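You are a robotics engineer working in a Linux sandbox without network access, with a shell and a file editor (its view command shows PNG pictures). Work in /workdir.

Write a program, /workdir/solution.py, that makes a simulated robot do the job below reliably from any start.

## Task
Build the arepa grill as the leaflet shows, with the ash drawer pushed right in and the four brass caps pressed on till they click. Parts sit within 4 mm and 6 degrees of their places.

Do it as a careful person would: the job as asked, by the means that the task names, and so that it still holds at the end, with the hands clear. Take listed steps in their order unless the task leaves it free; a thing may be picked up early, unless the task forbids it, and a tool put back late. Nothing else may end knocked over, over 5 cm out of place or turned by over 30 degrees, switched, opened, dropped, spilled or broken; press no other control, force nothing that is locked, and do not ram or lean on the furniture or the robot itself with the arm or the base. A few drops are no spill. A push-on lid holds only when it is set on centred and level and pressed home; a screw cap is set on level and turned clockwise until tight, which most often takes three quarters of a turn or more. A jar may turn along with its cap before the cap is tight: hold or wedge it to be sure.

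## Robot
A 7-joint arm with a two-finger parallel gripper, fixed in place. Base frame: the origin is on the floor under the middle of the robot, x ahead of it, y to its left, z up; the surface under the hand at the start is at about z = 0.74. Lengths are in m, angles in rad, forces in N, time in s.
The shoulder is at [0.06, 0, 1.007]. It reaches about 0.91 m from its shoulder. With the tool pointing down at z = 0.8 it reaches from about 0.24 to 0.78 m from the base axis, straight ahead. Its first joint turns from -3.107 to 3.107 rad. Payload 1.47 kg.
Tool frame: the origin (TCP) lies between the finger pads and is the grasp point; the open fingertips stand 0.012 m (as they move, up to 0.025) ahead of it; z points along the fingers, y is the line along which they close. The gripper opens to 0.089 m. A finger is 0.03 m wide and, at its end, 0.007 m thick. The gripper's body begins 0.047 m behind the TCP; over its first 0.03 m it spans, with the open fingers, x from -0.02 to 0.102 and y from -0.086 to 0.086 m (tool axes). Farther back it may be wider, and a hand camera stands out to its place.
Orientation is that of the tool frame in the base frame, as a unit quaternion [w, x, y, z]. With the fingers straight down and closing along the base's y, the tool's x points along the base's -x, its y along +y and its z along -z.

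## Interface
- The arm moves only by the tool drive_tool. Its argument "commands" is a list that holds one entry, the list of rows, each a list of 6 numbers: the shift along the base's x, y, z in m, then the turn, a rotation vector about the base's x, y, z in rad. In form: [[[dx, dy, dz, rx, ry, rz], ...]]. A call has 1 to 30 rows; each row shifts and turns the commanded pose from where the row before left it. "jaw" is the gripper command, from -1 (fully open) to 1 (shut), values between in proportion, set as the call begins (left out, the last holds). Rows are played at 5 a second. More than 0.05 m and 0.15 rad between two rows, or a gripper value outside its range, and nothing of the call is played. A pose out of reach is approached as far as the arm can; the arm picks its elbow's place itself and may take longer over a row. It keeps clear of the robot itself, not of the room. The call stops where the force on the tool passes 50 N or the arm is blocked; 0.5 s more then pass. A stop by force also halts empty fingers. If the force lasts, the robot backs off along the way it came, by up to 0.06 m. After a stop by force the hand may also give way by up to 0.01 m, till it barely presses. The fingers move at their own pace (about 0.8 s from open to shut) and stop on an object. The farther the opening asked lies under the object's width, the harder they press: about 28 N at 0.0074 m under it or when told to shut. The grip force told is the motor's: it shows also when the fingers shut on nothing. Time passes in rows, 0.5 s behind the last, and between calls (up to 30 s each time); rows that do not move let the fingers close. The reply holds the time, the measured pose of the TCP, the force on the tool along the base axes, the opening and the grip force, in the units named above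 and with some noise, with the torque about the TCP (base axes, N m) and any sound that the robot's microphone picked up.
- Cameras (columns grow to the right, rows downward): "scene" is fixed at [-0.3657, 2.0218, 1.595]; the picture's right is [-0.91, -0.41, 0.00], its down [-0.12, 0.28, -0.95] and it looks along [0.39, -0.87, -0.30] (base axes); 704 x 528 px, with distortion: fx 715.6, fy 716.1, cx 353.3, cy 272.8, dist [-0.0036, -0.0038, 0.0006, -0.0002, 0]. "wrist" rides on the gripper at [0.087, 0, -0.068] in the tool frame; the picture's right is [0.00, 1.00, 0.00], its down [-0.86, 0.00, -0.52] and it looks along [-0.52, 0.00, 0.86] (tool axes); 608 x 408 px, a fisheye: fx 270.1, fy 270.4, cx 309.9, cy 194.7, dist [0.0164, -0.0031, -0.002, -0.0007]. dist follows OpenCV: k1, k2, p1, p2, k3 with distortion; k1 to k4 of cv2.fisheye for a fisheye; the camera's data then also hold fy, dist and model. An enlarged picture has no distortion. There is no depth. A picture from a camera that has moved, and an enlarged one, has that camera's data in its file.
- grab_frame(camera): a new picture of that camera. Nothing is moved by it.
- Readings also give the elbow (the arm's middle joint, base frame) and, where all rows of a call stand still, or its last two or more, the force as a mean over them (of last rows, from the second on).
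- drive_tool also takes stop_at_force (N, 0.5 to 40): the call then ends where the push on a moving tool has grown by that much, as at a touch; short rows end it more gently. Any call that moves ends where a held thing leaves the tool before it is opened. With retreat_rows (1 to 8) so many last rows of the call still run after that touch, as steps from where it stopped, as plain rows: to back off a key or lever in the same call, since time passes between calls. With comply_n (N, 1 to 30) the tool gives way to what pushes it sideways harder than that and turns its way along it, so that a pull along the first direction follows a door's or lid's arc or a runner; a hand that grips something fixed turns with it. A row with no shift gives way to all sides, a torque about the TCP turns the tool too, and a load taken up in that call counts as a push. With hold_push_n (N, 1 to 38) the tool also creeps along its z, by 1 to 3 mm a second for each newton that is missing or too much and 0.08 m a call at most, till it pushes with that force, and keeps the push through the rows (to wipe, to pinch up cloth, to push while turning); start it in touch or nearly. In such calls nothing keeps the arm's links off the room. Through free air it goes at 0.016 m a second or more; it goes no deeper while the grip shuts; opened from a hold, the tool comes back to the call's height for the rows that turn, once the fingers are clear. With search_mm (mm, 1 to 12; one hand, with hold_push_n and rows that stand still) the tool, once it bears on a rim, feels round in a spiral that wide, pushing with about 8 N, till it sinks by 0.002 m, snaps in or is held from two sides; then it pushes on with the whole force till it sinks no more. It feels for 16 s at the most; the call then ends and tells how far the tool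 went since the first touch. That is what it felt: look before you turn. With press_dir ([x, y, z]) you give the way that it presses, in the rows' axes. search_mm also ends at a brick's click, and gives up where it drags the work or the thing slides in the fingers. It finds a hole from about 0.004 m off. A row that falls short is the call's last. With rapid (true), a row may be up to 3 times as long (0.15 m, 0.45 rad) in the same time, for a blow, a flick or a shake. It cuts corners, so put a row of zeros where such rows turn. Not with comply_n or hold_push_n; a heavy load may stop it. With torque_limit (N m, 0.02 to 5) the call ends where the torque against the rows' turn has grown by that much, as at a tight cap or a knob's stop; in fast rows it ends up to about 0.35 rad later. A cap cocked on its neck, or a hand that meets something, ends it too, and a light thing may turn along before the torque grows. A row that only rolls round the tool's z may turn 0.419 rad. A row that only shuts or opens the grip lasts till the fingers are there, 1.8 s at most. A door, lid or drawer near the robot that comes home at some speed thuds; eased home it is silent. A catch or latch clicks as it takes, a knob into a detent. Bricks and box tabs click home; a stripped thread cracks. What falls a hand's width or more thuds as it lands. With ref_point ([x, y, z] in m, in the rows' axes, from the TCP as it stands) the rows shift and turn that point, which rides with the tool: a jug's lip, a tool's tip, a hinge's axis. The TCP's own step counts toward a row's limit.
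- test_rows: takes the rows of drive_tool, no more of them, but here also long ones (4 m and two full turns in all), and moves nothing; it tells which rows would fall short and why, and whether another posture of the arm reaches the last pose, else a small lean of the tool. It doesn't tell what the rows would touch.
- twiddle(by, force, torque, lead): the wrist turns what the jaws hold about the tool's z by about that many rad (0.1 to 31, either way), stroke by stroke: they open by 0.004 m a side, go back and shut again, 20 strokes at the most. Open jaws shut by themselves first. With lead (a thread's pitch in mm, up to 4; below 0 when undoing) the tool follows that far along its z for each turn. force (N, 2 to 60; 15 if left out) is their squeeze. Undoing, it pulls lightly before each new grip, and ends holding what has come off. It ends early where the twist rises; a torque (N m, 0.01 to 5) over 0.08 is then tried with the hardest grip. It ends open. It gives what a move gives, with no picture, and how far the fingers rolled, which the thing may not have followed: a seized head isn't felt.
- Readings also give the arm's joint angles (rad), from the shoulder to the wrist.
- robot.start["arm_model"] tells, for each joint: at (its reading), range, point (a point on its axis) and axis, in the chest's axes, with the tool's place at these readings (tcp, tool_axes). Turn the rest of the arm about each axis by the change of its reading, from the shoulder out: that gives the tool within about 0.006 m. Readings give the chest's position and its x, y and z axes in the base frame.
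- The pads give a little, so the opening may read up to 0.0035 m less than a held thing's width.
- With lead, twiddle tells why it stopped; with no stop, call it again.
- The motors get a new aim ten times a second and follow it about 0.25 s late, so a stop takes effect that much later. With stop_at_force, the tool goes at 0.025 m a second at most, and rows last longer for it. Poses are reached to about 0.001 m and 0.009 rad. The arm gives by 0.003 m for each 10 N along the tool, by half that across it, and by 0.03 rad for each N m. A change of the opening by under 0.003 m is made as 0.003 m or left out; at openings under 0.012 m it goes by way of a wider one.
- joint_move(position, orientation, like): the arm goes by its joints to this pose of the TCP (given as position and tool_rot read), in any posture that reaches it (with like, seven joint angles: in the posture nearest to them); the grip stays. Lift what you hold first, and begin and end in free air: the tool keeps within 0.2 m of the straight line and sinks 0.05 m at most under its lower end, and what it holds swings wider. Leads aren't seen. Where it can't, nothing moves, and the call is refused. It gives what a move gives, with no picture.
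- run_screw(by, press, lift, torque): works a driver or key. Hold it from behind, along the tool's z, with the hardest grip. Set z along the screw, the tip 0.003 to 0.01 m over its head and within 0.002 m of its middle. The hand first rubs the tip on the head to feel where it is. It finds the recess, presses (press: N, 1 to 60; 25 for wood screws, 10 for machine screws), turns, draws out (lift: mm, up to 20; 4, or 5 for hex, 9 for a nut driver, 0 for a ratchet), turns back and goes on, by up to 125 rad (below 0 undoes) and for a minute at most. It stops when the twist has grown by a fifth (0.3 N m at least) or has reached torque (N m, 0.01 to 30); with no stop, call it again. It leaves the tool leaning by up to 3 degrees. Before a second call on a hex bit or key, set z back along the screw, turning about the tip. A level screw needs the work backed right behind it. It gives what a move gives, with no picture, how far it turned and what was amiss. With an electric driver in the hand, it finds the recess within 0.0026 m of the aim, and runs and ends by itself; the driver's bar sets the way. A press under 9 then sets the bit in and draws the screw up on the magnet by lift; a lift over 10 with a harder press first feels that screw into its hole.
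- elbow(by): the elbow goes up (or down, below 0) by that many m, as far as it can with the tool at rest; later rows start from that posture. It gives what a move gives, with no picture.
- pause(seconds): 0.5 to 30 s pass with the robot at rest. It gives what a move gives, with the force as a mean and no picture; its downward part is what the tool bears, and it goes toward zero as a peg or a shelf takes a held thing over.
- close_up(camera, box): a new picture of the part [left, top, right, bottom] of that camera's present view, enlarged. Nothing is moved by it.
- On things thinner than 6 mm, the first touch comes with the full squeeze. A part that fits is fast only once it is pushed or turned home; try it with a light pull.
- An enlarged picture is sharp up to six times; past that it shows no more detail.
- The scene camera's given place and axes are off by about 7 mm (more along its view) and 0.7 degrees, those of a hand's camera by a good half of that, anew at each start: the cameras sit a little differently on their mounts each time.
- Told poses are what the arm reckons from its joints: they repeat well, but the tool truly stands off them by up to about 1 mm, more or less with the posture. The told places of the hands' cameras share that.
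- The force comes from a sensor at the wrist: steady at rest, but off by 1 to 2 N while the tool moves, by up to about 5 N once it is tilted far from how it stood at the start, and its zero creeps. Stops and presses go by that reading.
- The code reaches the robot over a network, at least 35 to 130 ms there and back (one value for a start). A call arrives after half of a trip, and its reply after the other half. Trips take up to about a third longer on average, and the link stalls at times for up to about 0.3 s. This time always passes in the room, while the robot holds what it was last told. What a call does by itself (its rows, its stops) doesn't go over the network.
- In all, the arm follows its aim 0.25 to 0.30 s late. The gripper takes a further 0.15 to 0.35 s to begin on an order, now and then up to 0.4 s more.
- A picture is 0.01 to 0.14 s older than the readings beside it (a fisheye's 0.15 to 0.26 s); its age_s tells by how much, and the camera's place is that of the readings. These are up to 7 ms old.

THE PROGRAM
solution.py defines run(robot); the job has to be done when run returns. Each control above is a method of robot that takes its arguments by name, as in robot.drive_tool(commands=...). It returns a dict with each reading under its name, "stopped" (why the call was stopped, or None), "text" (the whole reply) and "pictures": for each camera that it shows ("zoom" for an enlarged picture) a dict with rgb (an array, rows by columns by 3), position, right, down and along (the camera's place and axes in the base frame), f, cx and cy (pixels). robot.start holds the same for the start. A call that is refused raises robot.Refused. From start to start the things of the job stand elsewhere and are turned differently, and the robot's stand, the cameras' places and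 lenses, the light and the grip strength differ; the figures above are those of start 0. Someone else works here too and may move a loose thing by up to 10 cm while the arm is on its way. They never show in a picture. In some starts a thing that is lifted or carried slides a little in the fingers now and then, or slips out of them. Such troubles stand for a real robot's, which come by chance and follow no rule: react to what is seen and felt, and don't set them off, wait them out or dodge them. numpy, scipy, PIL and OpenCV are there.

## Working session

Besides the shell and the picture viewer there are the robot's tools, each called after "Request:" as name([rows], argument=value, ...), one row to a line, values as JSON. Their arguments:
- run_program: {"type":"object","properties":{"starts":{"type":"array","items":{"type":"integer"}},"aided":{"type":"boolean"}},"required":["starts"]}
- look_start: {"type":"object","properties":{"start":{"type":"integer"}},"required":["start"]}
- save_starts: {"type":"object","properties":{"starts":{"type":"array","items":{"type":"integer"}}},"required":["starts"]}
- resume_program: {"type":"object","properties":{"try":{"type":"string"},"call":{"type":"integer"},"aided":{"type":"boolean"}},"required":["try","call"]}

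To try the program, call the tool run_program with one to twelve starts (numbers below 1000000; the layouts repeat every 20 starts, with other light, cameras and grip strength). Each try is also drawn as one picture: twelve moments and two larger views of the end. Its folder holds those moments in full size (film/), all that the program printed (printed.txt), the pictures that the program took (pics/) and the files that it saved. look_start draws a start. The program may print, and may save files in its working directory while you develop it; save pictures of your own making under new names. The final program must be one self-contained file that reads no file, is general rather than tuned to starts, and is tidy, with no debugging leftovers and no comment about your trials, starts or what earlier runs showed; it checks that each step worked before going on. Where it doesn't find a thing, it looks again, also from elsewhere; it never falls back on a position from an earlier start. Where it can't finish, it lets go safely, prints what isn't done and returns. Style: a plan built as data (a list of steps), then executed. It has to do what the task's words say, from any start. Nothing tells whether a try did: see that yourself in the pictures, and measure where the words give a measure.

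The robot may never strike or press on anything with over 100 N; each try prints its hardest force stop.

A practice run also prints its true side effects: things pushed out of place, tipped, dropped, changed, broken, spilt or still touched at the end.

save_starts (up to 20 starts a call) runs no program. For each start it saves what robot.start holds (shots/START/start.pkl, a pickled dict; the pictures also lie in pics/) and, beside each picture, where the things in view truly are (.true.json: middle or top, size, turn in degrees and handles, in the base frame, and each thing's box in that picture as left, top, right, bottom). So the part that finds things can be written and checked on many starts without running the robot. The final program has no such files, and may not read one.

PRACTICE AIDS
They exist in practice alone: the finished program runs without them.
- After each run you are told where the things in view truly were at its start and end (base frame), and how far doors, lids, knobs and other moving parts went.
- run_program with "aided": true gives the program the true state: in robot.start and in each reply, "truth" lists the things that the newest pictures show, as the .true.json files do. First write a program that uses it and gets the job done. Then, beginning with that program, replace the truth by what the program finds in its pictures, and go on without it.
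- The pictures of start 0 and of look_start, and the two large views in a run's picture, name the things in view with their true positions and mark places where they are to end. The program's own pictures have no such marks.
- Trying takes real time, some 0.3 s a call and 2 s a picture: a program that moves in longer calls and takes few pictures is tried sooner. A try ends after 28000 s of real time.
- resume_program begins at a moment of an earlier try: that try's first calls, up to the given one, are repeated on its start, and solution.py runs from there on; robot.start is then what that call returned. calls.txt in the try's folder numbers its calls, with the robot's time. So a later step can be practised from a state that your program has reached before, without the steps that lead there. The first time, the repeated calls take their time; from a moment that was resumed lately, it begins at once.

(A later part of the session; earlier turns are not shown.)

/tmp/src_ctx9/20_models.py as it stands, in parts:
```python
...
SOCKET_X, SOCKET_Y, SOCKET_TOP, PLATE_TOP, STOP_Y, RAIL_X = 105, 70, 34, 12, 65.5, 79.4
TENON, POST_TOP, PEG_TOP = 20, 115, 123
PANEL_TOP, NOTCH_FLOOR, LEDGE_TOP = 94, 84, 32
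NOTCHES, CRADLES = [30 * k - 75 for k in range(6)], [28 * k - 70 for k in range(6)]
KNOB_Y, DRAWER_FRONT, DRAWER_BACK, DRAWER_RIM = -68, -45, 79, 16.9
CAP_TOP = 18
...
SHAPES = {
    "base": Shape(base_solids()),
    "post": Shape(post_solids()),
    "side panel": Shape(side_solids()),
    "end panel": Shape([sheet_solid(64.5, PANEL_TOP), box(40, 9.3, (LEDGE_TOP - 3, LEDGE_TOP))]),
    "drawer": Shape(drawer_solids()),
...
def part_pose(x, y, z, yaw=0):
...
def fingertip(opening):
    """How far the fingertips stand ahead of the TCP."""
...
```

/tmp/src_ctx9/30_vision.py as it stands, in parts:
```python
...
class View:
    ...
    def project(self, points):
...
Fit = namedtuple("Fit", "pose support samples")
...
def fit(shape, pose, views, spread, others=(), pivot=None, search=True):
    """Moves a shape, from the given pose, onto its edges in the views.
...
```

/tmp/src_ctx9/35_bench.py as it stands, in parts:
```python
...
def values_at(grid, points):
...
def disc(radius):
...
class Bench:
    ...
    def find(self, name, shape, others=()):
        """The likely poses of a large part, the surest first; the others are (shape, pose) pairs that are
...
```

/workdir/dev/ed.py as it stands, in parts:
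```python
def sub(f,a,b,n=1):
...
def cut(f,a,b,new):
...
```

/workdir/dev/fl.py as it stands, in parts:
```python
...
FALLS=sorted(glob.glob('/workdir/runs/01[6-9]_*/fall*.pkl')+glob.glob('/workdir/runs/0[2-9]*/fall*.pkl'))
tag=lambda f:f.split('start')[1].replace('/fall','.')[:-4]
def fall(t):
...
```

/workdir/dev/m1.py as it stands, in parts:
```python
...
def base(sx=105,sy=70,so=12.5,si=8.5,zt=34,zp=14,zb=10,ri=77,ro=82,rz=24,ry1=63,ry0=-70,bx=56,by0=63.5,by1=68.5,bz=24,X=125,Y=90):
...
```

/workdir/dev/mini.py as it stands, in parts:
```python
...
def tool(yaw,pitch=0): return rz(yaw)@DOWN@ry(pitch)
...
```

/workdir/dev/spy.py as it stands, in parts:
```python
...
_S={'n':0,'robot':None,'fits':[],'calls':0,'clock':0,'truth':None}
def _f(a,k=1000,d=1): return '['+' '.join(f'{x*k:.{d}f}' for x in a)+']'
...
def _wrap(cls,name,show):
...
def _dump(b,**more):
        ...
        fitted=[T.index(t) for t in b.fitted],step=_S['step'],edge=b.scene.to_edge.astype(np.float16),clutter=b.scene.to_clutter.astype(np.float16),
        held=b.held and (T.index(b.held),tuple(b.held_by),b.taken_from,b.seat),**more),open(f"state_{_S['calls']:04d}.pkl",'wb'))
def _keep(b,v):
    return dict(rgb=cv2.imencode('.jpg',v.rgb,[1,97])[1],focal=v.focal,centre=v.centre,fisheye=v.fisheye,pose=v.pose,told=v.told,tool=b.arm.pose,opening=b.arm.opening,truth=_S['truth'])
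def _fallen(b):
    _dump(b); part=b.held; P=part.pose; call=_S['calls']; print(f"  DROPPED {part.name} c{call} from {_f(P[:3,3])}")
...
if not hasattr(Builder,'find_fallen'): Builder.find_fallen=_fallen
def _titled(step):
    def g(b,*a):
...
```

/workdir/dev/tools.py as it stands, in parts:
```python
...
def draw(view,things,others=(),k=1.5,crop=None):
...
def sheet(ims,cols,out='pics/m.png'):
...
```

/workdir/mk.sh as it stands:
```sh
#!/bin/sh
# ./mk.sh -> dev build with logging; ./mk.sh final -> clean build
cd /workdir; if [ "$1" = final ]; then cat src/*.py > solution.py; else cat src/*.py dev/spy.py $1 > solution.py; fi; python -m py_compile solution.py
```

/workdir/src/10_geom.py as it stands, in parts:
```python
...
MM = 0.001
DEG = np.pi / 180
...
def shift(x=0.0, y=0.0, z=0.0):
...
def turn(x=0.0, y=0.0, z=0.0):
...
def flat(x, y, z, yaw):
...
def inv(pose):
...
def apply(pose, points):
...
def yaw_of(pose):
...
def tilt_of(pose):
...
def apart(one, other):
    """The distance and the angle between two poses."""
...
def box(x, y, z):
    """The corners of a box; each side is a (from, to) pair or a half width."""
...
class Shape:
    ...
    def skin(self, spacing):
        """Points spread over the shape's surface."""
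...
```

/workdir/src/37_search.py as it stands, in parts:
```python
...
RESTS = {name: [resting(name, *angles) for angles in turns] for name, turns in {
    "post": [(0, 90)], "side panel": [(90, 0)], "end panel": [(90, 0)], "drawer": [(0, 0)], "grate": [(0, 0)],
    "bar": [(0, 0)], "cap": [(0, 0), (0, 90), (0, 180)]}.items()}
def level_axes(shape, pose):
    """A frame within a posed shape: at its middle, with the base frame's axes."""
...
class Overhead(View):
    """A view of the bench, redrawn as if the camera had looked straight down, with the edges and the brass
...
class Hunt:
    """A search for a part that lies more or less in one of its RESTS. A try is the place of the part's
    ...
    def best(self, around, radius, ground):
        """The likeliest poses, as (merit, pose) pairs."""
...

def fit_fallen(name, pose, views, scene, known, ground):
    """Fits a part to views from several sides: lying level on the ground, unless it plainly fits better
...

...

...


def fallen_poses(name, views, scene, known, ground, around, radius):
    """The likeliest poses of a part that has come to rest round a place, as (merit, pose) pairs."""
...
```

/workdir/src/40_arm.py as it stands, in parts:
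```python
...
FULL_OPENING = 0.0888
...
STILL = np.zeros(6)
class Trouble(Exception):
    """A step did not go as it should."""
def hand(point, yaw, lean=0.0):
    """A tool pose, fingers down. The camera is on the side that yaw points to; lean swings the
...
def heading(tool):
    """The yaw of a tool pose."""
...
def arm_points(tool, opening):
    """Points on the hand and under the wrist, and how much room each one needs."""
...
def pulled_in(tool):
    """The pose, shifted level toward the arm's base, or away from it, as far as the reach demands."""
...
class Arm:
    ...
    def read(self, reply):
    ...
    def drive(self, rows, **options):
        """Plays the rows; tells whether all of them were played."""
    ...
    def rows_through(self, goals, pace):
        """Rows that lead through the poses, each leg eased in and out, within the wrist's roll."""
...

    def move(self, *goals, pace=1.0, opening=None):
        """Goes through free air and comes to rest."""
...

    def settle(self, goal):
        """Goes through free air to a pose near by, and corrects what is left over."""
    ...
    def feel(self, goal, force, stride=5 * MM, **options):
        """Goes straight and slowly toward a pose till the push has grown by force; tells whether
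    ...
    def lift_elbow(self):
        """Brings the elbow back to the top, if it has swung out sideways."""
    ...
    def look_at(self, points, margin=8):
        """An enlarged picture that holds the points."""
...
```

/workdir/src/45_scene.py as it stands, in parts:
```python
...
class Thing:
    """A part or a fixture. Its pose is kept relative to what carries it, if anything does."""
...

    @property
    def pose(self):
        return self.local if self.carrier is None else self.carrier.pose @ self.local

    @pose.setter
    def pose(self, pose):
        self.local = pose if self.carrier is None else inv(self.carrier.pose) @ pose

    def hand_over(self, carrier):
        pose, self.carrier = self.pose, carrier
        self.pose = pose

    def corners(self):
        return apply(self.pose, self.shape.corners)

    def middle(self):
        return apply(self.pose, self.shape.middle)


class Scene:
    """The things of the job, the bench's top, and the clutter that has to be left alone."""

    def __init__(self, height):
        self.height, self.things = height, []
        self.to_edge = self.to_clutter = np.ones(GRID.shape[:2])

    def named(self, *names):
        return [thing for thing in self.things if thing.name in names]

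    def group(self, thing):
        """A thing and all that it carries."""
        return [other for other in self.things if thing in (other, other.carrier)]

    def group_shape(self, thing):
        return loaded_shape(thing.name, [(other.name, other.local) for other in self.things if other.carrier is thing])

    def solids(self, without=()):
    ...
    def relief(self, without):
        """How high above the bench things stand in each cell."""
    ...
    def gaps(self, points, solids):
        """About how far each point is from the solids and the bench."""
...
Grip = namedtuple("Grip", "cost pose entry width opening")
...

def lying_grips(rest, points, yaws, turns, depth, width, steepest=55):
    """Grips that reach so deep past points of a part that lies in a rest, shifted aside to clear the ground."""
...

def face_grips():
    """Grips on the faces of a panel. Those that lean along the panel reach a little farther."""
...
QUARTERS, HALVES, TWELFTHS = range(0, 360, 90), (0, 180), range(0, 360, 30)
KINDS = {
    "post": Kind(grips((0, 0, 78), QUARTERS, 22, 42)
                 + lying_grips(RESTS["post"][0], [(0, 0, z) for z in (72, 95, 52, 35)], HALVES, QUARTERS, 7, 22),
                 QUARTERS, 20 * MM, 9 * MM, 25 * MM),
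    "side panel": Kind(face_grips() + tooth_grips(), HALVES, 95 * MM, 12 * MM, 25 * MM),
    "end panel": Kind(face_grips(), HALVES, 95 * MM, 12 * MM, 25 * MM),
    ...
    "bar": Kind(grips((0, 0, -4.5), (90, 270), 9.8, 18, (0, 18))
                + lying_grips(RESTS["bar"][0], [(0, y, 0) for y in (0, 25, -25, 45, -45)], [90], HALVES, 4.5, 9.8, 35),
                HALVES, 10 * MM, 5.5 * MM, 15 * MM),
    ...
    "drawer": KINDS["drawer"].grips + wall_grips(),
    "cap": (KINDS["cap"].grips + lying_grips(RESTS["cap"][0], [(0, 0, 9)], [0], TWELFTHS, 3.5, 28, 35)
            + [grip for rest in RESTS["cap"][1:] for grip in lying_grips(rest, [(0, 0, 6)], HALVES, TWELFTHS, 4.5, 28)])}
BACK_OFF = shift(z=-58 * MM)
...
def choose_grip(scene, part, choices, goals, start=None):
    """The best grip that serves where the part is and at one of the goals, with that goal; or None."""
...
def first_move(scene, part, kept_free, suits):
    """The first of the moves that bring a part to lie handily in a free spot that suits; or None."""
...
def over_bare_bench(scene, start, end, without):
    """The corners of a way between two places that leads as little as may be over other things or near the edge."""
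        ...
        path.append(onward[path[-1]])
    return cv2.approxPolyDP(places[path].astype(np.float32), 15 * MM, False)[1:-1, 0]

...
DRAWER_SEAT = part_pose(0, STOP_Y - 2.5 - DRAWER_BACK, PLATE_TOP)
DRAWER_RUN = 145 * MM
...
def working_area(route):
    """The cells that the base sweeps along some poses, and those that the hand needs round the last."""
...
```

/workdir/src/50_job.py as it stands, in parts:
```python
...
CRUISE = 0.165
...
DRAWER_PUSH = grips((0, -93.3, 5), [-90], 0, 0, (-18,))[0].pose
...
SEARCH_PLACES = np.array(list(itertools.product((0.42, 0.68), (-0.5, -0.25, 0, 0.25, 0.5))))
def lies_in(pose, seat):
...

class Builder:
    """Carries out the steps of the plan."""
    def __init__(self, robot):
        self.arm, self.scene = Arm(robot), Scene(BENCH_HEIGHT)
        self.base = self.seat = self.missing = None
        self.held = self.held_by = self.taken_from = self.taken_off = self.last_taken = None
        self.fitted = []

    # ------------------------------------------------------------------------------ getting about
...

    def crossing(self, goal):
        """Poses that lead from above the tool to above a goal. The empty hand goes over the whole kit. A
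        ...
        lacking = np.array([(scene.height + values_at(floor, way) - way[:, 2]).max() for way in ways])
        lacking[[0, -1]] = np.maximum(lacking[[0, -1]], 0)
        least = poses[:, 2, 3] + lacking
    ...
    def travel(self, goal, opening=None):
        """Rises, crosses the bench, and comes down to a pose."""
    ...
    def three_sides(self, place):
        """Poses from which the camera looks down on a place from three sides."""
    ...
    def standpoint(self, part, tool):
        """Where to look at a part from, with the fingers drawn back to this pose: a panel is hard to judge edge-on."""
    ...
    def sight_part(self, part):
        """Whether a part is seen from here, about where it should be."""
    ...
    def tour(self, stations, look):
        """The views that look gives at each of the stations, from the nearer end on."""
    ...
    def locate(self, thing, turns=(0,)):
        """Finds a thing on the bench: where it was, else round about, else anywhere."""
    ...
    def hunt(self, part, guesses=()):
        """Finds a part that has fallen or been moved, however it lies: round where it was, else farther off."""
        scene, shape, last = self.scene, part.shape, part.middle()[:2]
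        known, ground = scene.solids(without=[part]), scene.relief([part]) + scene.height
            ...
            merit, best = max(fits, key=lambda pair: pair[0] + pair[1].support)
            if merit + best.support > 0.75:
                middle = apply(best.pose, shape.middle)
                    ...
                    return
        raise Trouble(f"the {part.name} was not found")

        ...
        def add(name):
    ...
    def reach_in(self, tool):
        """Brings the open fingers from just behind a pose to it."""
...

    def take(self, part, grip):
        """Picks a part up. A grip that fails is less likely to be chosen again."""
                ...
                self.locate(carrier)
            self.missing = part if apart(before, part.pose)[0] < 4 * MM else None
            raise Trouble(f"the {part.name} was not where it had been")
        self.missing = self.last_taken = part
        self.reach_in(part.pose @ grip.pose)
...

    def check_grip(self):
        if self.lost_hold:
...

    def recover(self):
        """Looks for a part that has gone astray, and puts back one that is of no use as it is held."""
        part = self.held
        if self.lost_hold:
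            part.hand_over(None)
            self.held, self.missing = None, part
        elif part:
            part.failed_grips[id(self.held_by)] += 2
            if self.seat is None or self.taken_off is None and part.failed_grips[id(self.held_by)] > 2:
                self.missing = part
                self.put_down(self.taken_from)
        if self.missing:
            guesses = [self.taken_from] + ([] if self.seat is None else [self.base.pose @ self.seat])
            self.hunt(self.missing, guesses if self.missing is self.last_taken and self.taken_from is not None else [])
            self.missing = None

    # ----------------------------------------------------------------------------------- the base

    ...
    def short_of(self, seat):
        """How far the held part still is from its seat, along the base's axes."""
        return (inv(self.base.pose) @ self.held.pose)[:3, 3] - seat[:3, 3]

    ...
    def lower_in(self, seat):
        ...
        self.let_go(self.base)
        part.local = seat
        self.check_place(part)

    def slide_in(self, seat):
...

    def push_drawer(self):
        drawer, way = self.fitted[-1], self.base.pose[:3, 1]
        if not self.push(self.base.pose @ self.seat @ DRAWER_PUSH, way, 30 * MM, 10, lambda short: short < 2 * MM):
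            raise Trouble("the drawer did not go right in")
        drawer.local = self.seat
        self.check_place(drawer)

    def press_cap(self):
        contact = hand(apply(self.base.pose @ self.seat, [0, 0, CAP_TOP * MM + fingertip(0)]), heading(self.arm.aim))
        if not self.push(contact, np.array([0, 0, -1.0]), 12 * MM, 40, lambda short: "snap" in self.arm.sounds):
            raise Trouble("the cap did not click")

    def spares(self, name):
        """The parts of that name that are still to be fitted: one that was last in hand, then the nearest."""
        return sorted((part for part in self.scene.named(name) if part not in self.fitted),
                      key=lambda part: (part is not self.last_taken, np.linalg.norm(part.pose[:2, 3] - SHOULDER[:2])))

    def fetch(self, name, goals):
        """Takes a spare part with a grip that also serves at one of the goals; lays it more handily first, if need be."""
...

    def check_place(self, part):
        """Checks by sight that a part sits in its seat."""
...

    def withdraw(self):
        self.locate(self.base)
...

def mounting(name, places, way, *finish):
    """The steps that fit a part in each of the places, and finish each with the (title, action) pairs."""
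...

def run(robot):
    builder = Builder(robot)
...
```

```bash
cd /workdir && cat > /tmp/e3.py <<'EOF'
exec(open('/workdir/dev/ed.py').read())
sub('A','''    def move(self, *goals''','''    def poses_through(self, goals, pace):
        return list(itertools.accumulate(self.rows_through(goals, pace), stepped, initial=self.aim))

    def move(self, *goals''')
sub('S','return cv2.approxPolyDP(places[path].astype(np.float32), 15 * MM, False)[1:-1, 0]','return cv2.approxPolyDP(places[path].astype(np.float32), 15 * MM, False)[:, 0]')
cut('J','''    def crossing(self''','''        lacking[[0, -1]] =''','''    def detour(self, goal):
        """Poses by which a small held part goes round other things, among which it would be hard to get at if it fell."""
        held, direct = self.held, self.arm.poses_through([goal], 0.5)
        if not held or held.shape.radius > 70 * MM:
            return []
        grasp = held.local @ shift(*held.shape.middle)
        corners = over_bare_bench(self.scene, held.middle(), (goal @ grasp)[:3, 3], without=[held])
        run, low = np.cumsum(np.linalg.norm(np.diff(corners, axis=0), axis=1)), min(self.arm.aim[2, 3], goal[2, 3])
        tools = [direct[round(part / run[-1] * (len(direct) - 1))] for part in run[:-1]]
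        return [shift(*corner - (tool @ grasp)[:2, 3], low - tool[2, 3]) @ tool for corner, tool in zip(corners[1:], tools)]

    def crossing(self, goal):
        """Poses that lead from above the tool to above a goal. The empty hand goes over the whole kit; a
        part is carried no higher than the things on its way demand."""
        arm, scene, held = self.arm, self.scene, self.held
        poses = np.array([pulled_in(pose) for pose in arm.poses_through([*self.detour(goal), goal], 0.6 if held else 0.9)])
        floor = np.maximum(cv2.dilate(scene.relief(without=[held]), disc(20 * MM)) + 20 * MM, 0 if held else CRUISE)
        load = apply(held.local, held.shape.skin(8 * MM)) if held else np.zeros((0, 3))
        ways = [np.vstack([arm_points(pose, arm.opening)[0], apply(pose, load)]) for pose in poses]
        lacking = np.array([(scene.height + values_at(floor, way) - way[:, 2]).max() for way in ways])
''')
sub('J','''        self.base = self.seat = self.missing = None
        self.held = self.held_by = self.taken_from = self.taken_off = self.last_taken = None
        self.fitted = []
''','''        self.base, self.fitted = None, []
        # The part that is being dealt with, its grip, where it was and what carried it, and its seat in the base.
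        self.part = self.held_by = self.taken_from = self.taken_off = self.seat = None
        self.astray = False
''')
cut('J','''    def take(self''','''    def check_grip(''','''    @property
    def held(self):
        return self.part if self.part and self.part.carrier is self.arm else None

    @property
    def lost_hold(self):
        return self.held is not None and self.arm.opening < 0.4 * self.held_by.width

    def take(self, part, grip):
        """Picks a part up. A grip that fails is less likely to be chosen again."""
        arm, carrier = self.arm, part.carrier
        self.part, self.held_by, self.taken_from, self.taken_off = part, grip, part.pose, carrier
        part.failed_grips[id(grip)] += 2
        self.travel(self.standpoint(part, part.pose @ grip.pose @ BACK_OFF), grip.opening)
        if not self.sight_part(part):
            if carrier:
                self.locate(carrier)
            self.astray = apart(self.taken_from, part.pose)[0] < 4 * MM
            raise Trouble(f"the {part.name} was not where it had been")
        self.taken_from, self.astray = part.pose, carrier is None
        self.reach_in(part.pose @ grip.pose)
        self.pinch(grip)
        part.carrier, part.local, arm.sounds, self.astray = arm, inv(grip.pose), "", False
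        if not arm.feel(shift(z=KINDS[part.name].lift) @ arm.aim, 30) and not self.lost_hold:
            arm.feel(self.holding(self.taken_from), 10)
            self.let_go(carrier)
            raise Trouble(f"the {part.name} did not come free")
        part.failed_grips[id(grip)] -= 2
        self.check_grip()

    def let_go(self, carrier=None):
        self.held.hand_over(carrier)
        self.open_and_leave(self.held_by)

''')
sub('J','''            self.missing = part
            self.recover()
''','''            self.astray = True
            self.recover()
''')
cut('J','''    def recover(self''','''    # ----------------------------------------------------------------------------------- the base''','''    def recover(self):
        """Puts back a part that is of no use as it is held, and looks for one that has gone astray."""
        part, grip = self.part, self.held_by
        if self.lost_hold:
            part.hand_over(None)
            self.astray = True
            self.arm.grip(grip.opening)
        elif self.held:
            part.failed_grips[id(grip)] += 2
            if self.seat is None or self.taken_off is None and part.failed_grips[id(grip)] > 2:
                self.astray = True
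                self.put_down(self.taken_from)
        if self.astray:
            self.hunt(part, [self.taken_from] + ([] if self.seat is None else [self.base.pose @ self.seat]))
            self.astray = False

''')
sub('J','part is not self.last_taken','part is not self.part')
sub('J','one that was last in hand, then','one that is being dealt with, then')
sub('J','''        part.local = seat
        self.check_place(part)
''','''        self.check_place()
''')
cut('J','''    def push_drawer(self''','''    def spares(''','''    def push_drawer(self):
        run = 25 * MM - self.short_of(self.seat)[1]
        if not self.push(self.base.pose @ self.seat @ DRAWER_PUSH, self.base.pose[:3, 1], run, 10, lambda short: short < 2 * MM):
            self.look_again("did not go right in")
        self.check_place()

    def press_cap(self):
        contact = hand(apply(self.base.pose @ self.seat, [0, 0, CAP_TOP * MM + fingertip(0)]), heading(self.arm.aim))
        if not self.push(contact, np.array([0, 0, -1.0]), 12 * MM, 40, lambda short: "snap" in self.arm.sounds):
            self.look_again("did not click")

    def look_again(self, fault):
        """Reports a fault of the part that is being fitted, and sees to it that the part is looked for."""
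        self.astray = True
        self.locate(self.base)
        raise Trouble(f"the {self.part.name} {fault}")

''')
sub('J','''        """How far the held part still is from its seat, along the base's axes."""
        return (inv(self.base.pose) @ self.held.pose)''','''        """How far the part still is from its seat, along the base's axes."""
        return (inv(self.base.pose) @ self.part.pose)''')
cut('J','''    def check_place(self''','''    def withdraw(''','''    def check_place(self):
        """Checks by sight that the part sits in its seat."""
        part = self.part
        part.carrier, part.local = self.base, self.seat
        if self.arm.opening < self.held_by.width:
            self.arm.grip(self.held_by.opening)
        self.arm.settle(self.standpoint(part, self.arm.aim))
        if not self.sight_part(part) or not lies_in(part.local, self.seat):
            self.look_again("is not seen in its place")
        part.local = self.seat

    def mount(self, name, seat, way, finish):
        """Brings a part to its seat in the given way, unless it has been found there after trouble, and finishes it."""
        seats, found_in = [seat @ turn(z=angle * DEG) for angle in KINDS[name].turns], []
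        if not self.held and self.part in self.spares(name):
            pose = inv(self.base.pose) @ self.part.pose
            found_in = [seat for seat in seats if lies_in(pose, seat) or name == "drawer" and between_rails(pose)]
        if found_in:
            self.seat = found_in[0]
        else:
            if not self.held:
                self.fetch(name, [self.base.pose @ seat for seat in seats])
            way(self, self.seat)
        if finish:
            finish(self)
        self.part.carrier, self.part.local = self.base, self.seat
        self.fitted.append(self.part)

''')
sub('J','''class Builder:''','''def between_rails(pose):
    """Whether the drawer, so posed in the base, can be pushed the rest of its way."""
    aside, out, above = np.abs(pose - DRAWER_SEAT)[:3, 3]
    return aside < 8 * MM and out < DRAWER_RUN - 10 * MM and above < 12 * MM and apart(pose, DRAWER_SEAT)[1] < 10 * DEG


class Builder:''')
cut('J','''def mounting(''','''def run(''','''def mounting(name, places, way, finish=None):
    """The steps that fit a part in each of the places."""
    return [Step(f"{name} {number} of {len(places)}", Builder.mount, (name, part_pose(*place), way, finish))
            for number, place in enumerate(places, 1)]


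PLAN = [
    Step("unfolding the arm", Builder.unfold),
    Step("finding the parts", Builder.survey),
    Step("base", Builder.place_base),
    *mounting("post", [(x, y, POST_FOOT) for x, y in CORNERS], Builder.lower_in),
    *mounting("side panel", [(0, y, SOCKET_TOP) for y in (SOCKET_Y, -SOCKET_Y)], Builder.lower_in),
    *mounting("end panel", [(x, 0, SOCKET_TOP, 90) for x in (-SOCKET_X, SOCKET_X)], Builder.lower_in),
    Step("clearing the drawer's lane", Builder.clear_lane),
    *mounting("drawer", [(0, STOP_Y - 2.5 - DRAWER_BACK, PLATE_TOP)], Builder.slide_in, Builder.push_drawer),
    *mounting("grate", [(0, 0, SOCKET_TOP + LEDGE_TOP)], Builder.lower_in),
    *mounting("bar", [(x, 0, SOCKET_TOP + NOTCH_FLOOR + 5) for x in NOTCHES], Builder.lower_in),
    *mounting("cap", [(x, y, POST_FOOT + POST_TOP) for x, y in CORNERS], Builder.lower_in, Builder.press_cap),
    Step("withdrawing", Builder.withdraw),
]


''')
sub('spy',"held=b.held and (T.index(b.held),tuple(b.held_by),b.taken_from,b.seat)","held=b.held and (T.index(b.held),tuple(b.held_by),b.taken_from,b.seat),part=b.part in T and T.index(b.part)")
cut('spy','def _fallen(b):','def _titled(','''_hunt0=Builder.hunt
def _hunt(b,part,guesses=()):
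    _dump(b); T=b.scene.things; P=part.pose; call=_S['calls']; print(f"  HUNT {part.name} c{call} t{_S['clock']:.0f} from {_f(part.middle(),d=0)}")
    things=[(t.name,t.pose,T.index(t.carrier) if t.carrier in T else None) for t in T if t is not part]; vs=[]; log=[]
    global fit_fallen
    f0,v0=fit_fallen,b.arm.view
    def f1(name,pose,views,*a):
        r=f0(name,pose,views,*a); log.append((len(vs),r)); return r
    def v1(p):
        v=v0(p); vs.append(_keep(b,v)); return v
    fit_fallen,b.arm.view=f1,v1; found=None
    try: _hunt0(b,part,guesses); found=part.pose
    finally:
        fit_fallen=f0; del b.arm.view; true=None
        for n in sorted({n for n,_ in log}):
            rs=sorted((r for m,r in log if m==n),key=lambda r:-r.support); rs=[r for i,r in enumerate(rs) if all(apart(r.pose,q.pose)[0]>.006 or r.pose[:3,2]@q.pose[:3,2]<.9 for q in rs[:i])][:3]
            print(f"    views {n}:",' | '.join(f"{r.support:.2f} {_f(apply(r.pose,part.shape.middle)-[0,0,b.scene.height],d=0)} t{tilt_of(r.pose)/DEG:.0f}" for r in rs))
        key={'side panel':'notched','end panel':'ledged'}.get(part.name,part.name); ts=[t for v in vs for t in v['truth'] or [] if key in t['name']]
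        if ts and found is not None:
            true=min(ts[::-1],key=lambda t:np.linalg.norm(part.middle()-t['centre'])); print(f"    vs truth {_f(part.middle()-true['centre'])} tilt {true['tilt']}")
        _pk.dump(dict(views=vs[:12],name=part.name,pose=P,true=true,found=found,guesses=list(guesses),height=b.scene.height,things=things,edge=b.scene.to_edge.astype(np.float16),clutter=b.scene.to_clutter.astype(np.float16)),open(f'fall{call:04d}.pkl','wb'))
Builder.hunt=_hunt
_wrap(Builder,'shift_part',lambda s,p,m:print(f"  shift {p.name} tilt {tilt_of(p.pose)/DEG:.0f} to {_f(m.spot[:3,3],d=0)} tilt {tilt_of(m.spot)/DEG:.0f} drop {(m.release-m.spot)[2,3]*1e3:.0f} lean {180-tilt_of(p.pose@m.grip.pose)/DEG:.0f}>{180-tilt_of(m.release@m.grip.pose)/DEG:.0f} cpu{_time.process_time():.0f}"))
''')
EOF
python /tmp/e3.py && ./mk.sh && grep -n "missing\|last_taken\|self.held =" src/*.py; cat > dev/g1.py <<'EOF'
# python dev/g1.py name|tags -> hunts offline (cached), then plans the recovery
exec(open('/workdir/dev/fl.py').read())
import time,os
def found(t):
    D=fall(t); sc=D['scene']; name=D['name']; sh=SHAPES[name]; known=sc.solids(); G=sc.relief([])+sc.height; c=f'/tmp/found_{t}.pkl'
    if not os.path.exists(c):
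        r=[(.35,D['pose'])]+fallen_poses(name,D['V'][:3],sc,known,G,apply(D['pose'],sh.middle)[:2],0.17)
        fs=sorted([(m,fit_fallen(name,p,D['V'][:3],sc,known,G)) for m,p in r],key=lambda x:-x[0]-x[1].support)
        z=sorted([fit_fallen(name,f.pose,D['V'][3:6],sc,known,G) for m,f in fs if np.linalg.norm(apply(f.pose,sh.middle)-apply(fs[0][1].pose,sh.middle))<.03],key=lambda x:-x.support)
        z=[x for i,x in enumerate(z) if all(x.pose[:3,2]@y.pose[:3,2]<.9 for y in z[:i])][:3]
        pickle.dump((fs[0][0],tuple(fs[0][1]),[tuple(x) for x in z]),open(c,'wb'))
    m,f,z=pickle.load(open(c,'rb')); return D,m,Fit(*f),[Fit(*x) for x in z]
def go(t):
    D,m,f,z=found(t); sc=D['scene']; name=D['name']; sh=SHAPES[name]; c=apply(z[0].pose,sh.middle)
    e=f"e{np.linalg.norm(c-D['true']['centre'])*1000:.0f}" if D['true'] else ''
    line=f"{t} {name} {m:.2f}+{f.support:.2f} > "+' '.join(f'{x.support:.2f}t{tilt_of(x.pose)/DEG:.0f}' for x in z)+f" z{(c[2]-sc.height)*1e3:.0f} {e} ::"
    if m+f.support>.75 and z[0].support>.35:
        part=Thing(name,z[0].pose); sc.things.append(part); base=sc.named('base')[0]; t0=time.time()
        seats=[s.arguments[1] for s in PLAN if s.arguments and s.arguments[0]==name]
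        seat=([s for s in seats if all(apart(base.pose@s,x.pose)[0]>.01 for x in sc.named(name))]+seats)[0]
        goals=[base.pose@seat@turn(z=a*DEG) for a in KINDS[name].turns]; K=working_area([base.pose])[1]; C=KINDS[name].grips
        ln=lambda P:f"{np.arcsin(P[2,0])/DEG:.0f}"
        for _ in range(4):
            ch=choose_grip(sc,part,C,goals)
            if ch: line+=f" MOUNT {ln(part.pose@ch[0].pose)}>{ln(ch[1]@ch[0].pose)} c{ch[0].cost:.1f}"; break
            mv=first_move(sc,part,K,lambda s:choose_grip(sc,part,C,goals,s))
            if not mv: line+=' STUCK'; break
            line+=f" move {ln(part.pose@mv.grip.pose)}>{ln(mv.release@mv.grip.pose)} d{(mv.release-mv.spot)[2,3]*1e3:.0f} t{tilt_of(mv.spot)/DEG:.0f} {apart(part.pose,mv.spot)[0]*1e3:.0f}mm;"; part.pose=mv.spot
        line+=f' {time.time()-t0:.0f}s'
    print(line,flush=True)
if __name__=='__main__':
    ts=[]
    for a in sys.argv[1:]: ts+=[a] if a[0].isdigit() else [tag(f) for f in FALLS if a in pickle.load(open(f,'rb'))['name']]
    for t in ts: go(t)
EOF
export OMP_NUM_THREADS=1; (timeout 570 python dev/g1.py post drawer grate > /tmp/o1 2>&1 &  timeout 570 python dev/g1.py cap > /tmp/o2 2>&1; wait); cat /tmp/o1 /tmp/o2
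```

```text
44.01 post 0.38+0.68 > 0.43t93 0.41t90 z18 e5 :: MOUNT 38>-55 c3.6 0s
44.02 post 0.36+0.68 > 0.52t96 0.44t90 z25 e4 :: MOUNT 41>-55 c3.6 0s
46.01 post 0.41+0.09 > 0.12t152 0.08t28 z18 e134 ::
46.02 post 0.50+0.73 > 0.73t84 0.55t90 z28 e1 :: MOUNT -29>55 c3.6 0s
46.03 post 0.35+0.20 > 0.17t0 z118 e45 ::
46.04 post 0.48+0.69 > -0.02t90 z23 e253 ::
53.01 post 0.35+0.32 > 0.22t0 z118 e44 ::
53.02 post 0.35+0.62 > 0.64t90 0.54t90 z21 e1 :: move 20>20 d0 t90 224mm; MOUNT -35>55 c4.3 27s
53.03 post 0.43+0.76 > 0.63t90 0.37t90 z11 e1 :: MOUNT -35>55 c3.6 0s
53.04 post 0.48+0.86 > 0.72t90 0.59t90 z11 e169 :: MOUNT -35>55 c3.6 0s
56.01 post 0.42+0.63 > 0.74t90 0.61t90 z11 e0 :: MOUNT 35>-55 c3.6 0s
56.02 post 0.45+0.64 > 0.75t90 0.63t90 z11 e1 :: MOUNT -35>55 c3.6 0s
58.01 post 0.33+0.76 > 0.86t90 0.71t90 z11 e0 :: STUCK 25s
58.02 post 0.45+0.70 > 0.74t113 0.52t67 z33 e1 :: move -4>20 d0 t90 137mm; MOUNT 35>-55 c3.6 31s
58.03 post 0.45+0.66 > 0.70t90 0.62t90 z11 e180 :: STUCK 22s
58.04 post 0.48+0.76 > 0.78t90 0.65t90 z11 e1 :: MOUNT -35>55 c3.6 0s
44.07 drawer 0.36+0.55 > 0.53t17 z30 e3 :: move 15>0 d0 t0 669mm; MOUNT -18>-18 c0.6 4s
56.07 drawer 0.41+0.54 > 0.54t13 z35 e1 :: MOUNT -11>-18 c0.6 0s
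44.08 grate 0.25+0.50 > 0.46t17 z51 e3 ::
56.08 grate 0.33+0.51 > 0.63t15 z65 e0 :: MOUNT -13>0 c0.0 0s
40.04 cap 0.62+0.69 > 0.85t0 0.72t180 0.44t94 z77  :: STUCK 11s
40.05 cap 0.83+0.72 > 0.89t0 0.56t178 0.36t90 z9  :: move -20>-20 d0 t0 68mm; MOUNT 0>0 c0.0 8s
40.06 cap 0.80+0.75 > 0.90t0 0.62t179 0.38t90 z9  :: move -20>-20 d0 t0 52mm; MOUNT 0>0 c0.0 7s
40.07 cap 0.80+0.78 > 0.86t0 0.61t178 0.46t90 z9  :: move -20>-20 d0 t0 52mm; MOUNT 0>0 c0.0 7s
42.04 cap 0.66+0.67 > 0.76t0 0.56t180 0.42t90 z9  :: MOUNT 0>0 c0.0 0s
42.05 cap 0.38+0.98 > 0.85t180 0.85t0 0.45t90 z9  :: move -35>55 d6 t90 170mm; move -35>55 d12 t0 17mm; MOUNT 0>0 c0.0 25s
42.06 cap 0.84+0.78 > 0.75t180 0.62t3 0.39t90 z8  :: move -35>55 d6 t90 35mm; move 55>-35 d12 t0 17mm; MOUNT 0>0 c0.0 47s
43.04 cap 0.45+0.69 > 0.70t90 0.65t90 0.34t0 z83  :: STUCK 6s
43.05 cap 0.76+0.85 > 0.87t0 0.63t180 0.50t90 z9  :: MOUNT 0>0 c0.0 0s
46.09 cap 0.72+0.69 > 0.88t0 0.65t179 0.48t90 z9  :: MOUNT -0>0 c0.0 0s
46.10 cap 0.82+0.57 > 0.79t0 0.66t179 0.38t77 z21  :: MOUNT -0>0 c0.0 0s
47.04 cap 0.35+0.49 > 0.58t90 0.49t92 0.30t13 z83  :: STUCK 6s
50.04 cap 0.15+0.82 > 0.78t2 0.70t178 z9  :: MOUNT -2>0 c0.0 0s
50.06 cap 0.84+0.76 > 0.84t0 0.63t179 0.36t90 z9  :: MOUNT 0>0 c0.0 0s
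58.10 cap 0.68+0.72 > 0.91t0 0.69t179 0.40t80 z9  :: MOUNT -0>0 c0.0 0s
```

```bash
cd /workdir && cat > dev/g2.py <<'EOF'
# python dev/g2.py view tags -> sheet with the found pose
exec(open('/workdir/dev/g1.py').read().split("if __name__")[0])
ims=[]
for t in sys.argv[2:]:
    D,m,f,z=found(t); v=D['V'][int(sys.argv[1])]; im=draw(v,[(SHAPES[D['name']],z[0].pose)],D['scene'].solids(),k=1.5)
    u=(v.project(apply(z[0].pose,SHAPES[D['name']].middle))*1.5).astype(int); im=cv2.copyMakeBorder(im,200,200,200,200,0)[u[1]:u[1]+400,u[0]:u[0]+400].copy()
    cv2.putText(im,t,(5,20),0,.6,(255,255,0),2); ims.append(im); print(t,z[0].pose[:3,3],yaw_of(z[0].pose@inv(RESTS[D['name']][0]))/DEG)
sheet(ims,min(3,len(ims)))
EOF
OMP_NUM_THREADS=1 python dev/g2.py 1 58.01 58.03 53.02 42.05 50.04 42.06
```

```text
58.01 [0.5425 0.1296 0.7508] 1.590506342698828
58.03 [0.5424 0.1297 0.7508] 1.6131412518051707
53.02 [0.5392 0.1167 0.7607] 58.686221469107736
42.05 [ 0.6391 -0.2122  0.757 ] 179.86339319684575
50.04 [ 0.4925 -0.1282  0.7402] -0.016717695042771596
42.06 [ 0.4324 -0.1364  0.7564] 179.5968500409683
```

View /workdir/pics/m.png

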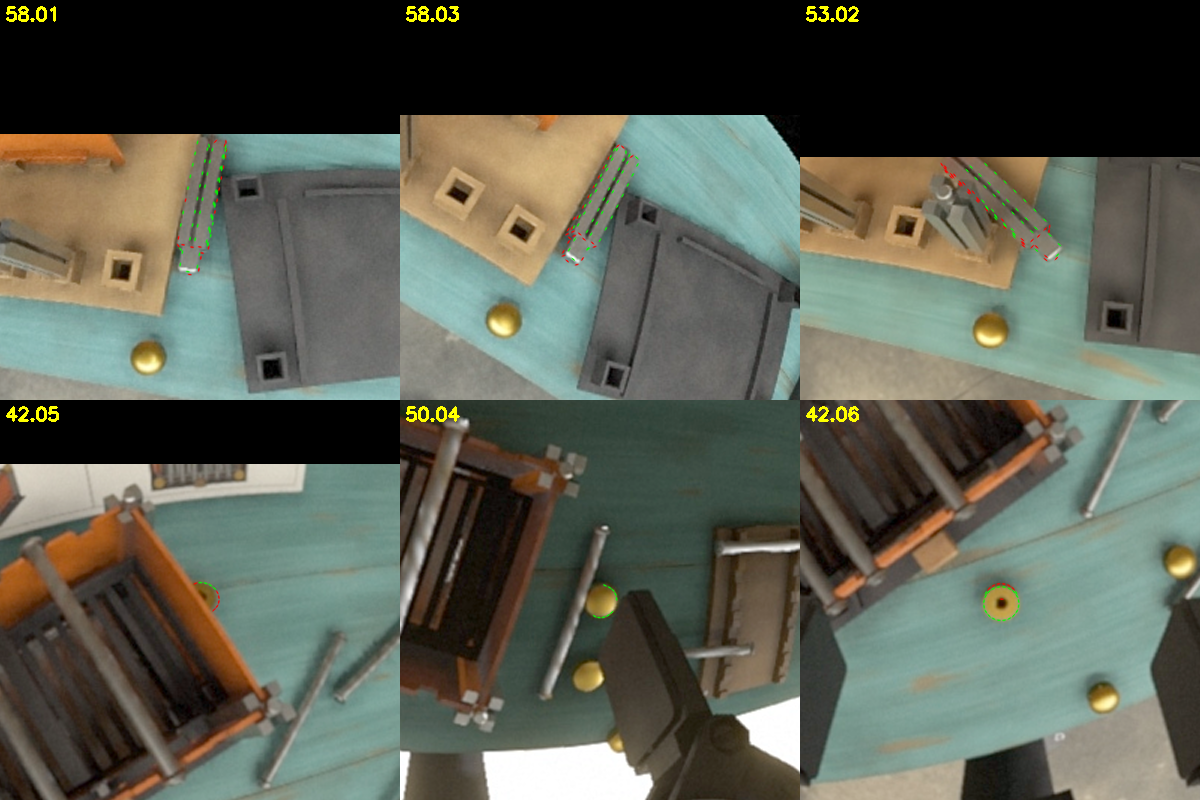

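```bash
cd /workdir && cat > /tmp/e4.py <<'EOF'
exec(open('/workdir/dev/ed.py').read())
cut('S','def lying_grips(','def face_grips(','''def lying_grips(rest, points, yaws, turns, depths, width, steepest=55):
    """Grips that reach so deep past points of a part that lies in a rest, shifted aside to clear the ground.
    The first points and depths are the best."""
    found, leans = [], [lean * DEG for lean in (0, 20, -20, 35, -35, 45, -45, 55, -55) if abs(lean) <= steepest]
    for point, depth, yaw, lean in itertools.product(points, depths, yaws, leans):
        tip = hand(apply(rest, np.multiply(point, MM)), yaw * DEG, lean) @ shift(z=depth * MM)
        lacking = 15 * MM * abs(np.sin(lean)) + 1.2 * MM - tip[2, 3]
        pose = inv(rest) @ tip @ shift(x=lacking / np.sin(lean) if lacking > 0 else 0, z=-fingertip(width * MM))
        cost = 3 + abs(lean) + points.index(point) / 3 + 2 * depths.index(depth)
        for turned, spare in itertools.product([turn(z=angle * DEG) @ pose for angle in turns], (20, 9)):
            found.append(Grip(cost - spare / 10, turned, turned, width * MM, (width + spare) * MM))
    return found


''')
sub('S','HALVES, QUARTERS, 7, 22)','HALVES, QUARTERS, (7, -1.5), 22)')
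sub('S','HALVES, 4.5, 9.8, 35)','HALVES, [4.5], 9.8, 35)')
sub('S','TWELFTHS, 3.5, 28, 35)','TWELFTHS, [3.5], 28, 35)')
sub('S','TWELFTHS, 4.5, 28)','TWELFTHS, [4.5], 28)')
sub('S','cost = 3 + abs(lean)','cost = 5 + abs(lean)')
sub('J','merit + best.support > 0.75','merit + best.support > 0.65')
EOF
python /tmp/e4.py; sed -i 's/m+f.support>.75/m+f.support>.65/' dev/g1.py
cat > dev/h4.py <<'EOF'

# ---- harness: lets go of parts on the way; the real recovery follows
_H={'done':set(),'rng':None}
_ODDS={'post':.55,'drawer':.7,'cap':.65,'bar':.12,'grate':.35}
_travel0=Builder.travel
def _travel(b,goal,opening=None):
    part=b.held; arm=b.arm
    if _H['rng'] is None: _H['rng']=np.random.default_rng(int(arm.robot.start['pictures']['wrist']['rgb'].astype(np.int64).sum()))
    rng=_H['rng']
    if part and id(part) not in _H['done']:
        _H['done'].add(id(part))
        if rng.random()<_ODDS.get(part.name,0):
            arm.lift_elbow(); rows=arm.rows_through([*b.crossing(goal),goal],.9); k=int(rng.uniform(0,1)*len(rows))
            if k>2: arm.drive(rows[:k-2])
            arm.drive(rows[max(k-2,0):k+1]+[STILL]*3,jaw=1-2*(b.held_by.width+.005)/FULL_OPENING); arm.aim=arm.pose
            print(f"  HARNESS drop {part.name} row {k}/{len(rows)} at {_f(part.middle()-[0,0,b.scene.height],d=0)}")
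            arm.grip(0); raise Trouble('harness drop')
    return _travel0(b,goal,opening)
Builder.travel=_travel
EOF
./mk.sh dev/h4.py; export OMP_NUM_THREADS=1; python dev/g1.py 58.01 53.02 58.02 44.08
cat > /tmp/t6.py <<'EOF'
# guesses: known standing things as the missing part
exec(open('/workdir/dev/fl.py').read())
for t in sys.argv[1:]:
    D=fall(t); sc=D['scene']; c=D['V'][1].pose[:2,3]; line=t
    for th in sc.things:
        if th.name in RESTS and np.linalg.norm(th.middle()[:2]-c)<.17:
            known=sc.solids([th]); G=sc.relief([th])+sc.height
            f=fit_fallen(th.name,th.pose,D['V'][:3],sc,known,G); line+=f" | {th.name}@{th.carrier and th.carrier.name} {f.support:.2f} e{apart(f.pose,th.pose)[0]*1e3:.1f},{apart(f.pose,th.pose)[1]/DEG:.0f}"
    print(line)
EOF
python /tmp/t6.py 53.01 46.03 56.01 58.02 44.02 42.05 40.05 44.07
```

```text
58.01 post 0.33+0.76 > 0.86t90 0.71t90 z11 e0 :: move 0>0 d0 t90 230mm; MOUNT -35>55 c4.6 35s
53.02 post 0.35+0.62 > 0.64t90 0.54t90 z21 e1 :: move 55>55 d6 t90 150mm; MOUNT -35>55 c5.9 38s
58.02 post 0.45+0.70 > 0.74t113 0.52t67 z33 e1 :: move -4>20 d0 t90 137mm; MOUNT 35>-55 c3.6 40s
44.08 grate 0.25+0.50 > 0.46t17 z51 e3 :: MOUNT -15>0 c0.0 0s
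53.01 | post@rack 0.63 e0.9,0 | post@rack 0.59 e1.3,1 | cap@None 0.62 e1.1,0
46.03 | post@rack 0.52 e0.9,1 | end panel@rack 0.60 e2.0,2 | end panel@rack 0.57 e0.8,1 | side panel@rack 0.53 e3.3,2
56.01 | post@base 0.78 e0.9,2 | post@rack 0.69 e0.9,0 | end panel@rack 0.71 e2.0,1 | end panel@rack 0.58 e0.6,1 | side panel@rack 0.52 e2.9,2
58.02 | cap@None 0.80 e0.8,0
44.02 | post@base 0.59 e4.9,1 | post@base 0.49 e6.9,3
42.05 | post@base 0.53 e1.9,2 | post@base 0.51 e1.0,1 | post@base 0.62 e3.2,2 | end panel@base 0.46 e9.8,6 | end panel@base 0.62 e7.2,4 | side panel@base 0.41 e1.7,0 | side panel@base 0.33 e6.8,4 | grate@base 0.42 e2.3,2 | drawer@base 0.45 e56.4,1 | bar@base 0.70 e86.3,0 | bar@base 0.65 e73.3,3 | bar@base 0.62 e47.2,1
40.05 | post@base 0.56 e0.6,2 | post@base 0.42 e0.8,1 | end panel@base 0.65 e2.4,1 | side panel@base 0.29 e5.8,4 | bar@base 0.63 e85.9,0 | cap@None 0.71 e0.9,0 | cap@None 0.63 e1.0,0
44.07 | cap@None 0.67 e3.5,1 | cap@None 0.77 e2.0,0
```

```bash
cd /workdir && cat > /tmp/e5.py <<'EOF'
exec(open('/workdir/dev/ed.py').read())
cut('F','def fit_fallen(',None,'''Find = namedtuple("Find", "merit support pose fitter")


class Finder:
    """Looks for a part that has gone astray, among the known things of a scene."""

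    def __init__(self, scene, part):
        self.scene, self.name, self.shape = scene, part.name, part.shape
        self.known, self.ground = scene.solids(without=[part]), scene.relief([part]) + scene.height

    def judged(self, pose, views, spread, pivot, doubt=0.0):
        """A fit's support and pose. One in which the part would float, or sink into something, counts for less."""
        pose, support, _ = fit(self.shape, pose, views, spread, self.known, pivot)
        gap = abs(self.scene.gaps(apply(pose, self.shape.skin(3 * MM)), self.known).min())
        return support - doubt - np.interp(gap, [2 * MM, 6 * MM], [0, 0.15]), pose

    def fit_in_place(self, pose, views):
        return self.judged(pose, views, np.repeat([0.8 * MM, 0.4 * DEG], 3), shift(*self.shape.middle))

    def fit_fallen(self, pose, views):
        """The part lying level on the ground, unless it plainly fits better otherwise."""
        shape, spans = self.shape, np.var(self.shape.corners, axis=0)
        turns = np.minimum(2.5 * MM / np.sqrt(spans.sum() - spans), 9 * DEG) * [1, self.name != "bar", self.name != "cap"]
        _, pose = free = self.judged(pose, views, np.r_[np.full(3, 3.5 * MM), turns], shift(*shape.middle), doubt=0.08)
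        askew = min((pose @ inv(rest) for rest in RESTS[self.name]), key=tilt_of)
        height = np.percentile(values_at(self.ground, apply(pose, shape.skin(shape.radius / 5))), 70)
        if tilt_of(askew) > 20 * DEG or abs(height - askew[2, 3]) > 25 * MM:
            return free
        level = flat(*apply(pose, shape.middle)[:2], height, yaw_of(askew)) @ inv(askew) @ pose
        level = self.judged(level, views, [3 * MM, 3 * MM, 0.5 * MM, 0, 0, 2 * DEG], level_axes(shape, level))
        return max(level, free, key=lambda pair: pair[0])

    def likeliest(self, views, around, guesses):
        """The likely finds at the likeliest place in views from three sides, be it round a place or at a guessed pose."""
        overheads = [Overhead(view, self.scene, self.known) for view in views]
        hints = [(0.35, pose, fitter) for pose in guesses for fitter in (self.fit_in_place, self.fit_fallen)]
        for rest in RESTS[self.name]:
            hints += [(*pair, self.fit_fallen) for pair in Hunt(self.name, rest, overheads, self.scene).best(around, 0.17, self.ground)[:8]]
        finds = sorted((Find(merit, *fitter(pose, views), fitter) for merit, pose, fitter in hints), key=lambda f: -f.merit - f.support)
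        middles = np.array([apply(find.pose, self.shape.middle) for find in finds])
        if finds[0].merit + finds[0].support < 0.65:
            return []
        return [find for find, middle in zip(finds, middles) if np.linalg.norm(middle - middles[0]) < 30 * MM]
''')
cut('J','''        scene, shape, last = self.scene, part.shape, part.middle()[:2]''','''        raise Trouble(f"the {part.name} was not found")''','''        finder, last = Finder(self.scene, part), part.middle()[:2]
        farther = [place for place in SEARCH_PLACES if values_at(self.scene.to_edge, place) > -50 * MM]
        for place in last, *sorted(farther, key=lambda place: np.linalg.norm(place - last)):
            finds = finder.likeliest(self.tour(self.three_sides(place), self.arm.look), place, [part.pose, *guesses])
            if finds:
                middle = apply(finds[0].pose, part.shape.middle)
                views = self.tour(self.three_sides(middle), lambda: self.arm.look_at(middle + (part.shape.radius + 0.02) * box(1, 1, 0)))
                support, pose = max((find.fitter(find.pose, views) for find in finds), key=lambda pair: pair[0])
                if support > 0.35:
                    part.carrier, part.local = None, pose
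                    return
''')
cut('spy','''    global fit_fallen''','''        for n in sorted(''','''    f0,f2,v0=Finder.fit_fallen,Finder.fit_in_place,b.arm.view
    def logged(f,k):
        def g(self,*a):
            r=f(self,*a); log.append((len(vs),Fit(r[1],r[0],k))); return r
        return g
    def v1(p):
        v=v0(p); vs.append(_keep(b,v)); return v
    Finder.fit_fallen,Finder.fit_in_place,b.arm.view=logged(f0,''),logged(f2,'*'),v1; found=None
    try: _hunt0(b,part,guesses); found=part.pose
    finally:
        Finder.fit_fallen,Finder.fit_in_place=f0,f2; del b.arm.view; true=None
''')
sub('spy','f"{r.support:.2f} {_f(apply(r.pose,part.shape.middle)','f"{r.support:.2f}{r.samples} {_f(apply(r.pose,part.shape.middle)')
cut('dev/g1.py','''    D=fall(t); sc=D['scene']; name''','''    m,f,z=pickle.load''','''    D=fall(t); sc=D['scene']; name=D['name']; sh=SHAPES[name]; c=f'/tmp/found_{t}.pkl'
    if not os.path.exists(c):
        F=Finder(sc,Thing(name,D['pose'])); fs=F.likeliest(D['V'][:3],apply(D['pose'],sh.middle)[:2],[D['pose'],*D.get('guesses',[])]) or [Find(0,0,D['pose'],F.fit_in_place)]
        z=sorted([Fit(*f.fitter(f.pose,D['V'][3:6])[::-1],0) for f in fs],key=lambda x:-x.support)
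        z=[x for i,x in enumerate(z) if all(x.pose[:3,2]@y.pose[:3,2]<.9 for y in z[:i])][:3]
        pickle.dump((fs[0].merit,(fs[0].pose,fs[0].support,0),[tuple(x) for x in z]),open(c,'wb'))
''')
sub('/tmp/t6.py'.replace('/tmp','../tmp'),'''            f=fit_fallen(th.name,th.pose,D['V'][:3],sc,known,G);''','''            F=Finder(sc,th); f=Fit(*max(F.fit_in_place(th.pose,D['V'][:3]),F.fit_fallen(th.pose,D['V'][:3]),key=lambda p:p[0])[::-1],0);''')
EOF
python /tmp/e5.py; ./mk.sh dev/h4.py; export OMP_NUM_THREADS=1; rm /tmp/found_4[24].*; python /tmp/t6.py 53.01 46.03 44.02 42.05 40.05 & python dev/g1.py 44.01 42.05 44.07; wait
```

```text
44.01 post 0.38+0.68 > 0.43t93 0.41t90 z18 e5 :: MOUNT 38>-55 c3.6 0s
53.01 | post@rack 0.72 e0.7,0 | post@rack 0.64 e0.5,0 | cap@None 0.62 e1.1,0
46.03 | post@rack 0.61 e0.7,0 | end panel@rack 0.68 e0.7,1 | end panel@rack 0.65 e0.7,1 | side panel@rack 0.60 e1.6,1
44.02 | post@base 0.59 e4.9,1 | post@base 0.51 e2.7,0
42.05 | post@base 0.60 e0.9,0 | post@base 0.58 e0.8,0 | post@base 0.68 e0.8,0 | end panel@base 0.53 e0.6,0 | end panel@base 0.75 e0.7,1 | side panel@base 0.47 e0.8,0 | side panel@base 0.43 e0.9,0 | grate@base 0.49 e1.0,0 | drawer@base 0.29 e6.3,6 | bar@base 0.49 e1.4,0 | bar@base 0.45 e1.9,0 | bar@base 0.49 e2.7,1
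40.05 | post@base 0.63 e0.5,0 | post@base 0.49 e0.6,0 | end panel@base 0.74 e0.6,0 | side panel@base 0.40 e1.2,0 | bar@base 0.52 e1.7,0 | cap@None 0.71 e0.9,0 | cap@None 0.63 e1.0,0
42.05 cap 0.38+0.98 > 0.85t180 0.85t0 0.45t90 z9  :: move -35>55 d6 t90 170mm; move -35>55 d12 t0 17mm; MOUNT 0>0 c0.0 23s
44.07 drawer 0.36+0.55 > 0.53t17 z30 e3 :: move 15>0 d0 t0 669mm; MOUNT -18>-18 c0.6 4s
```

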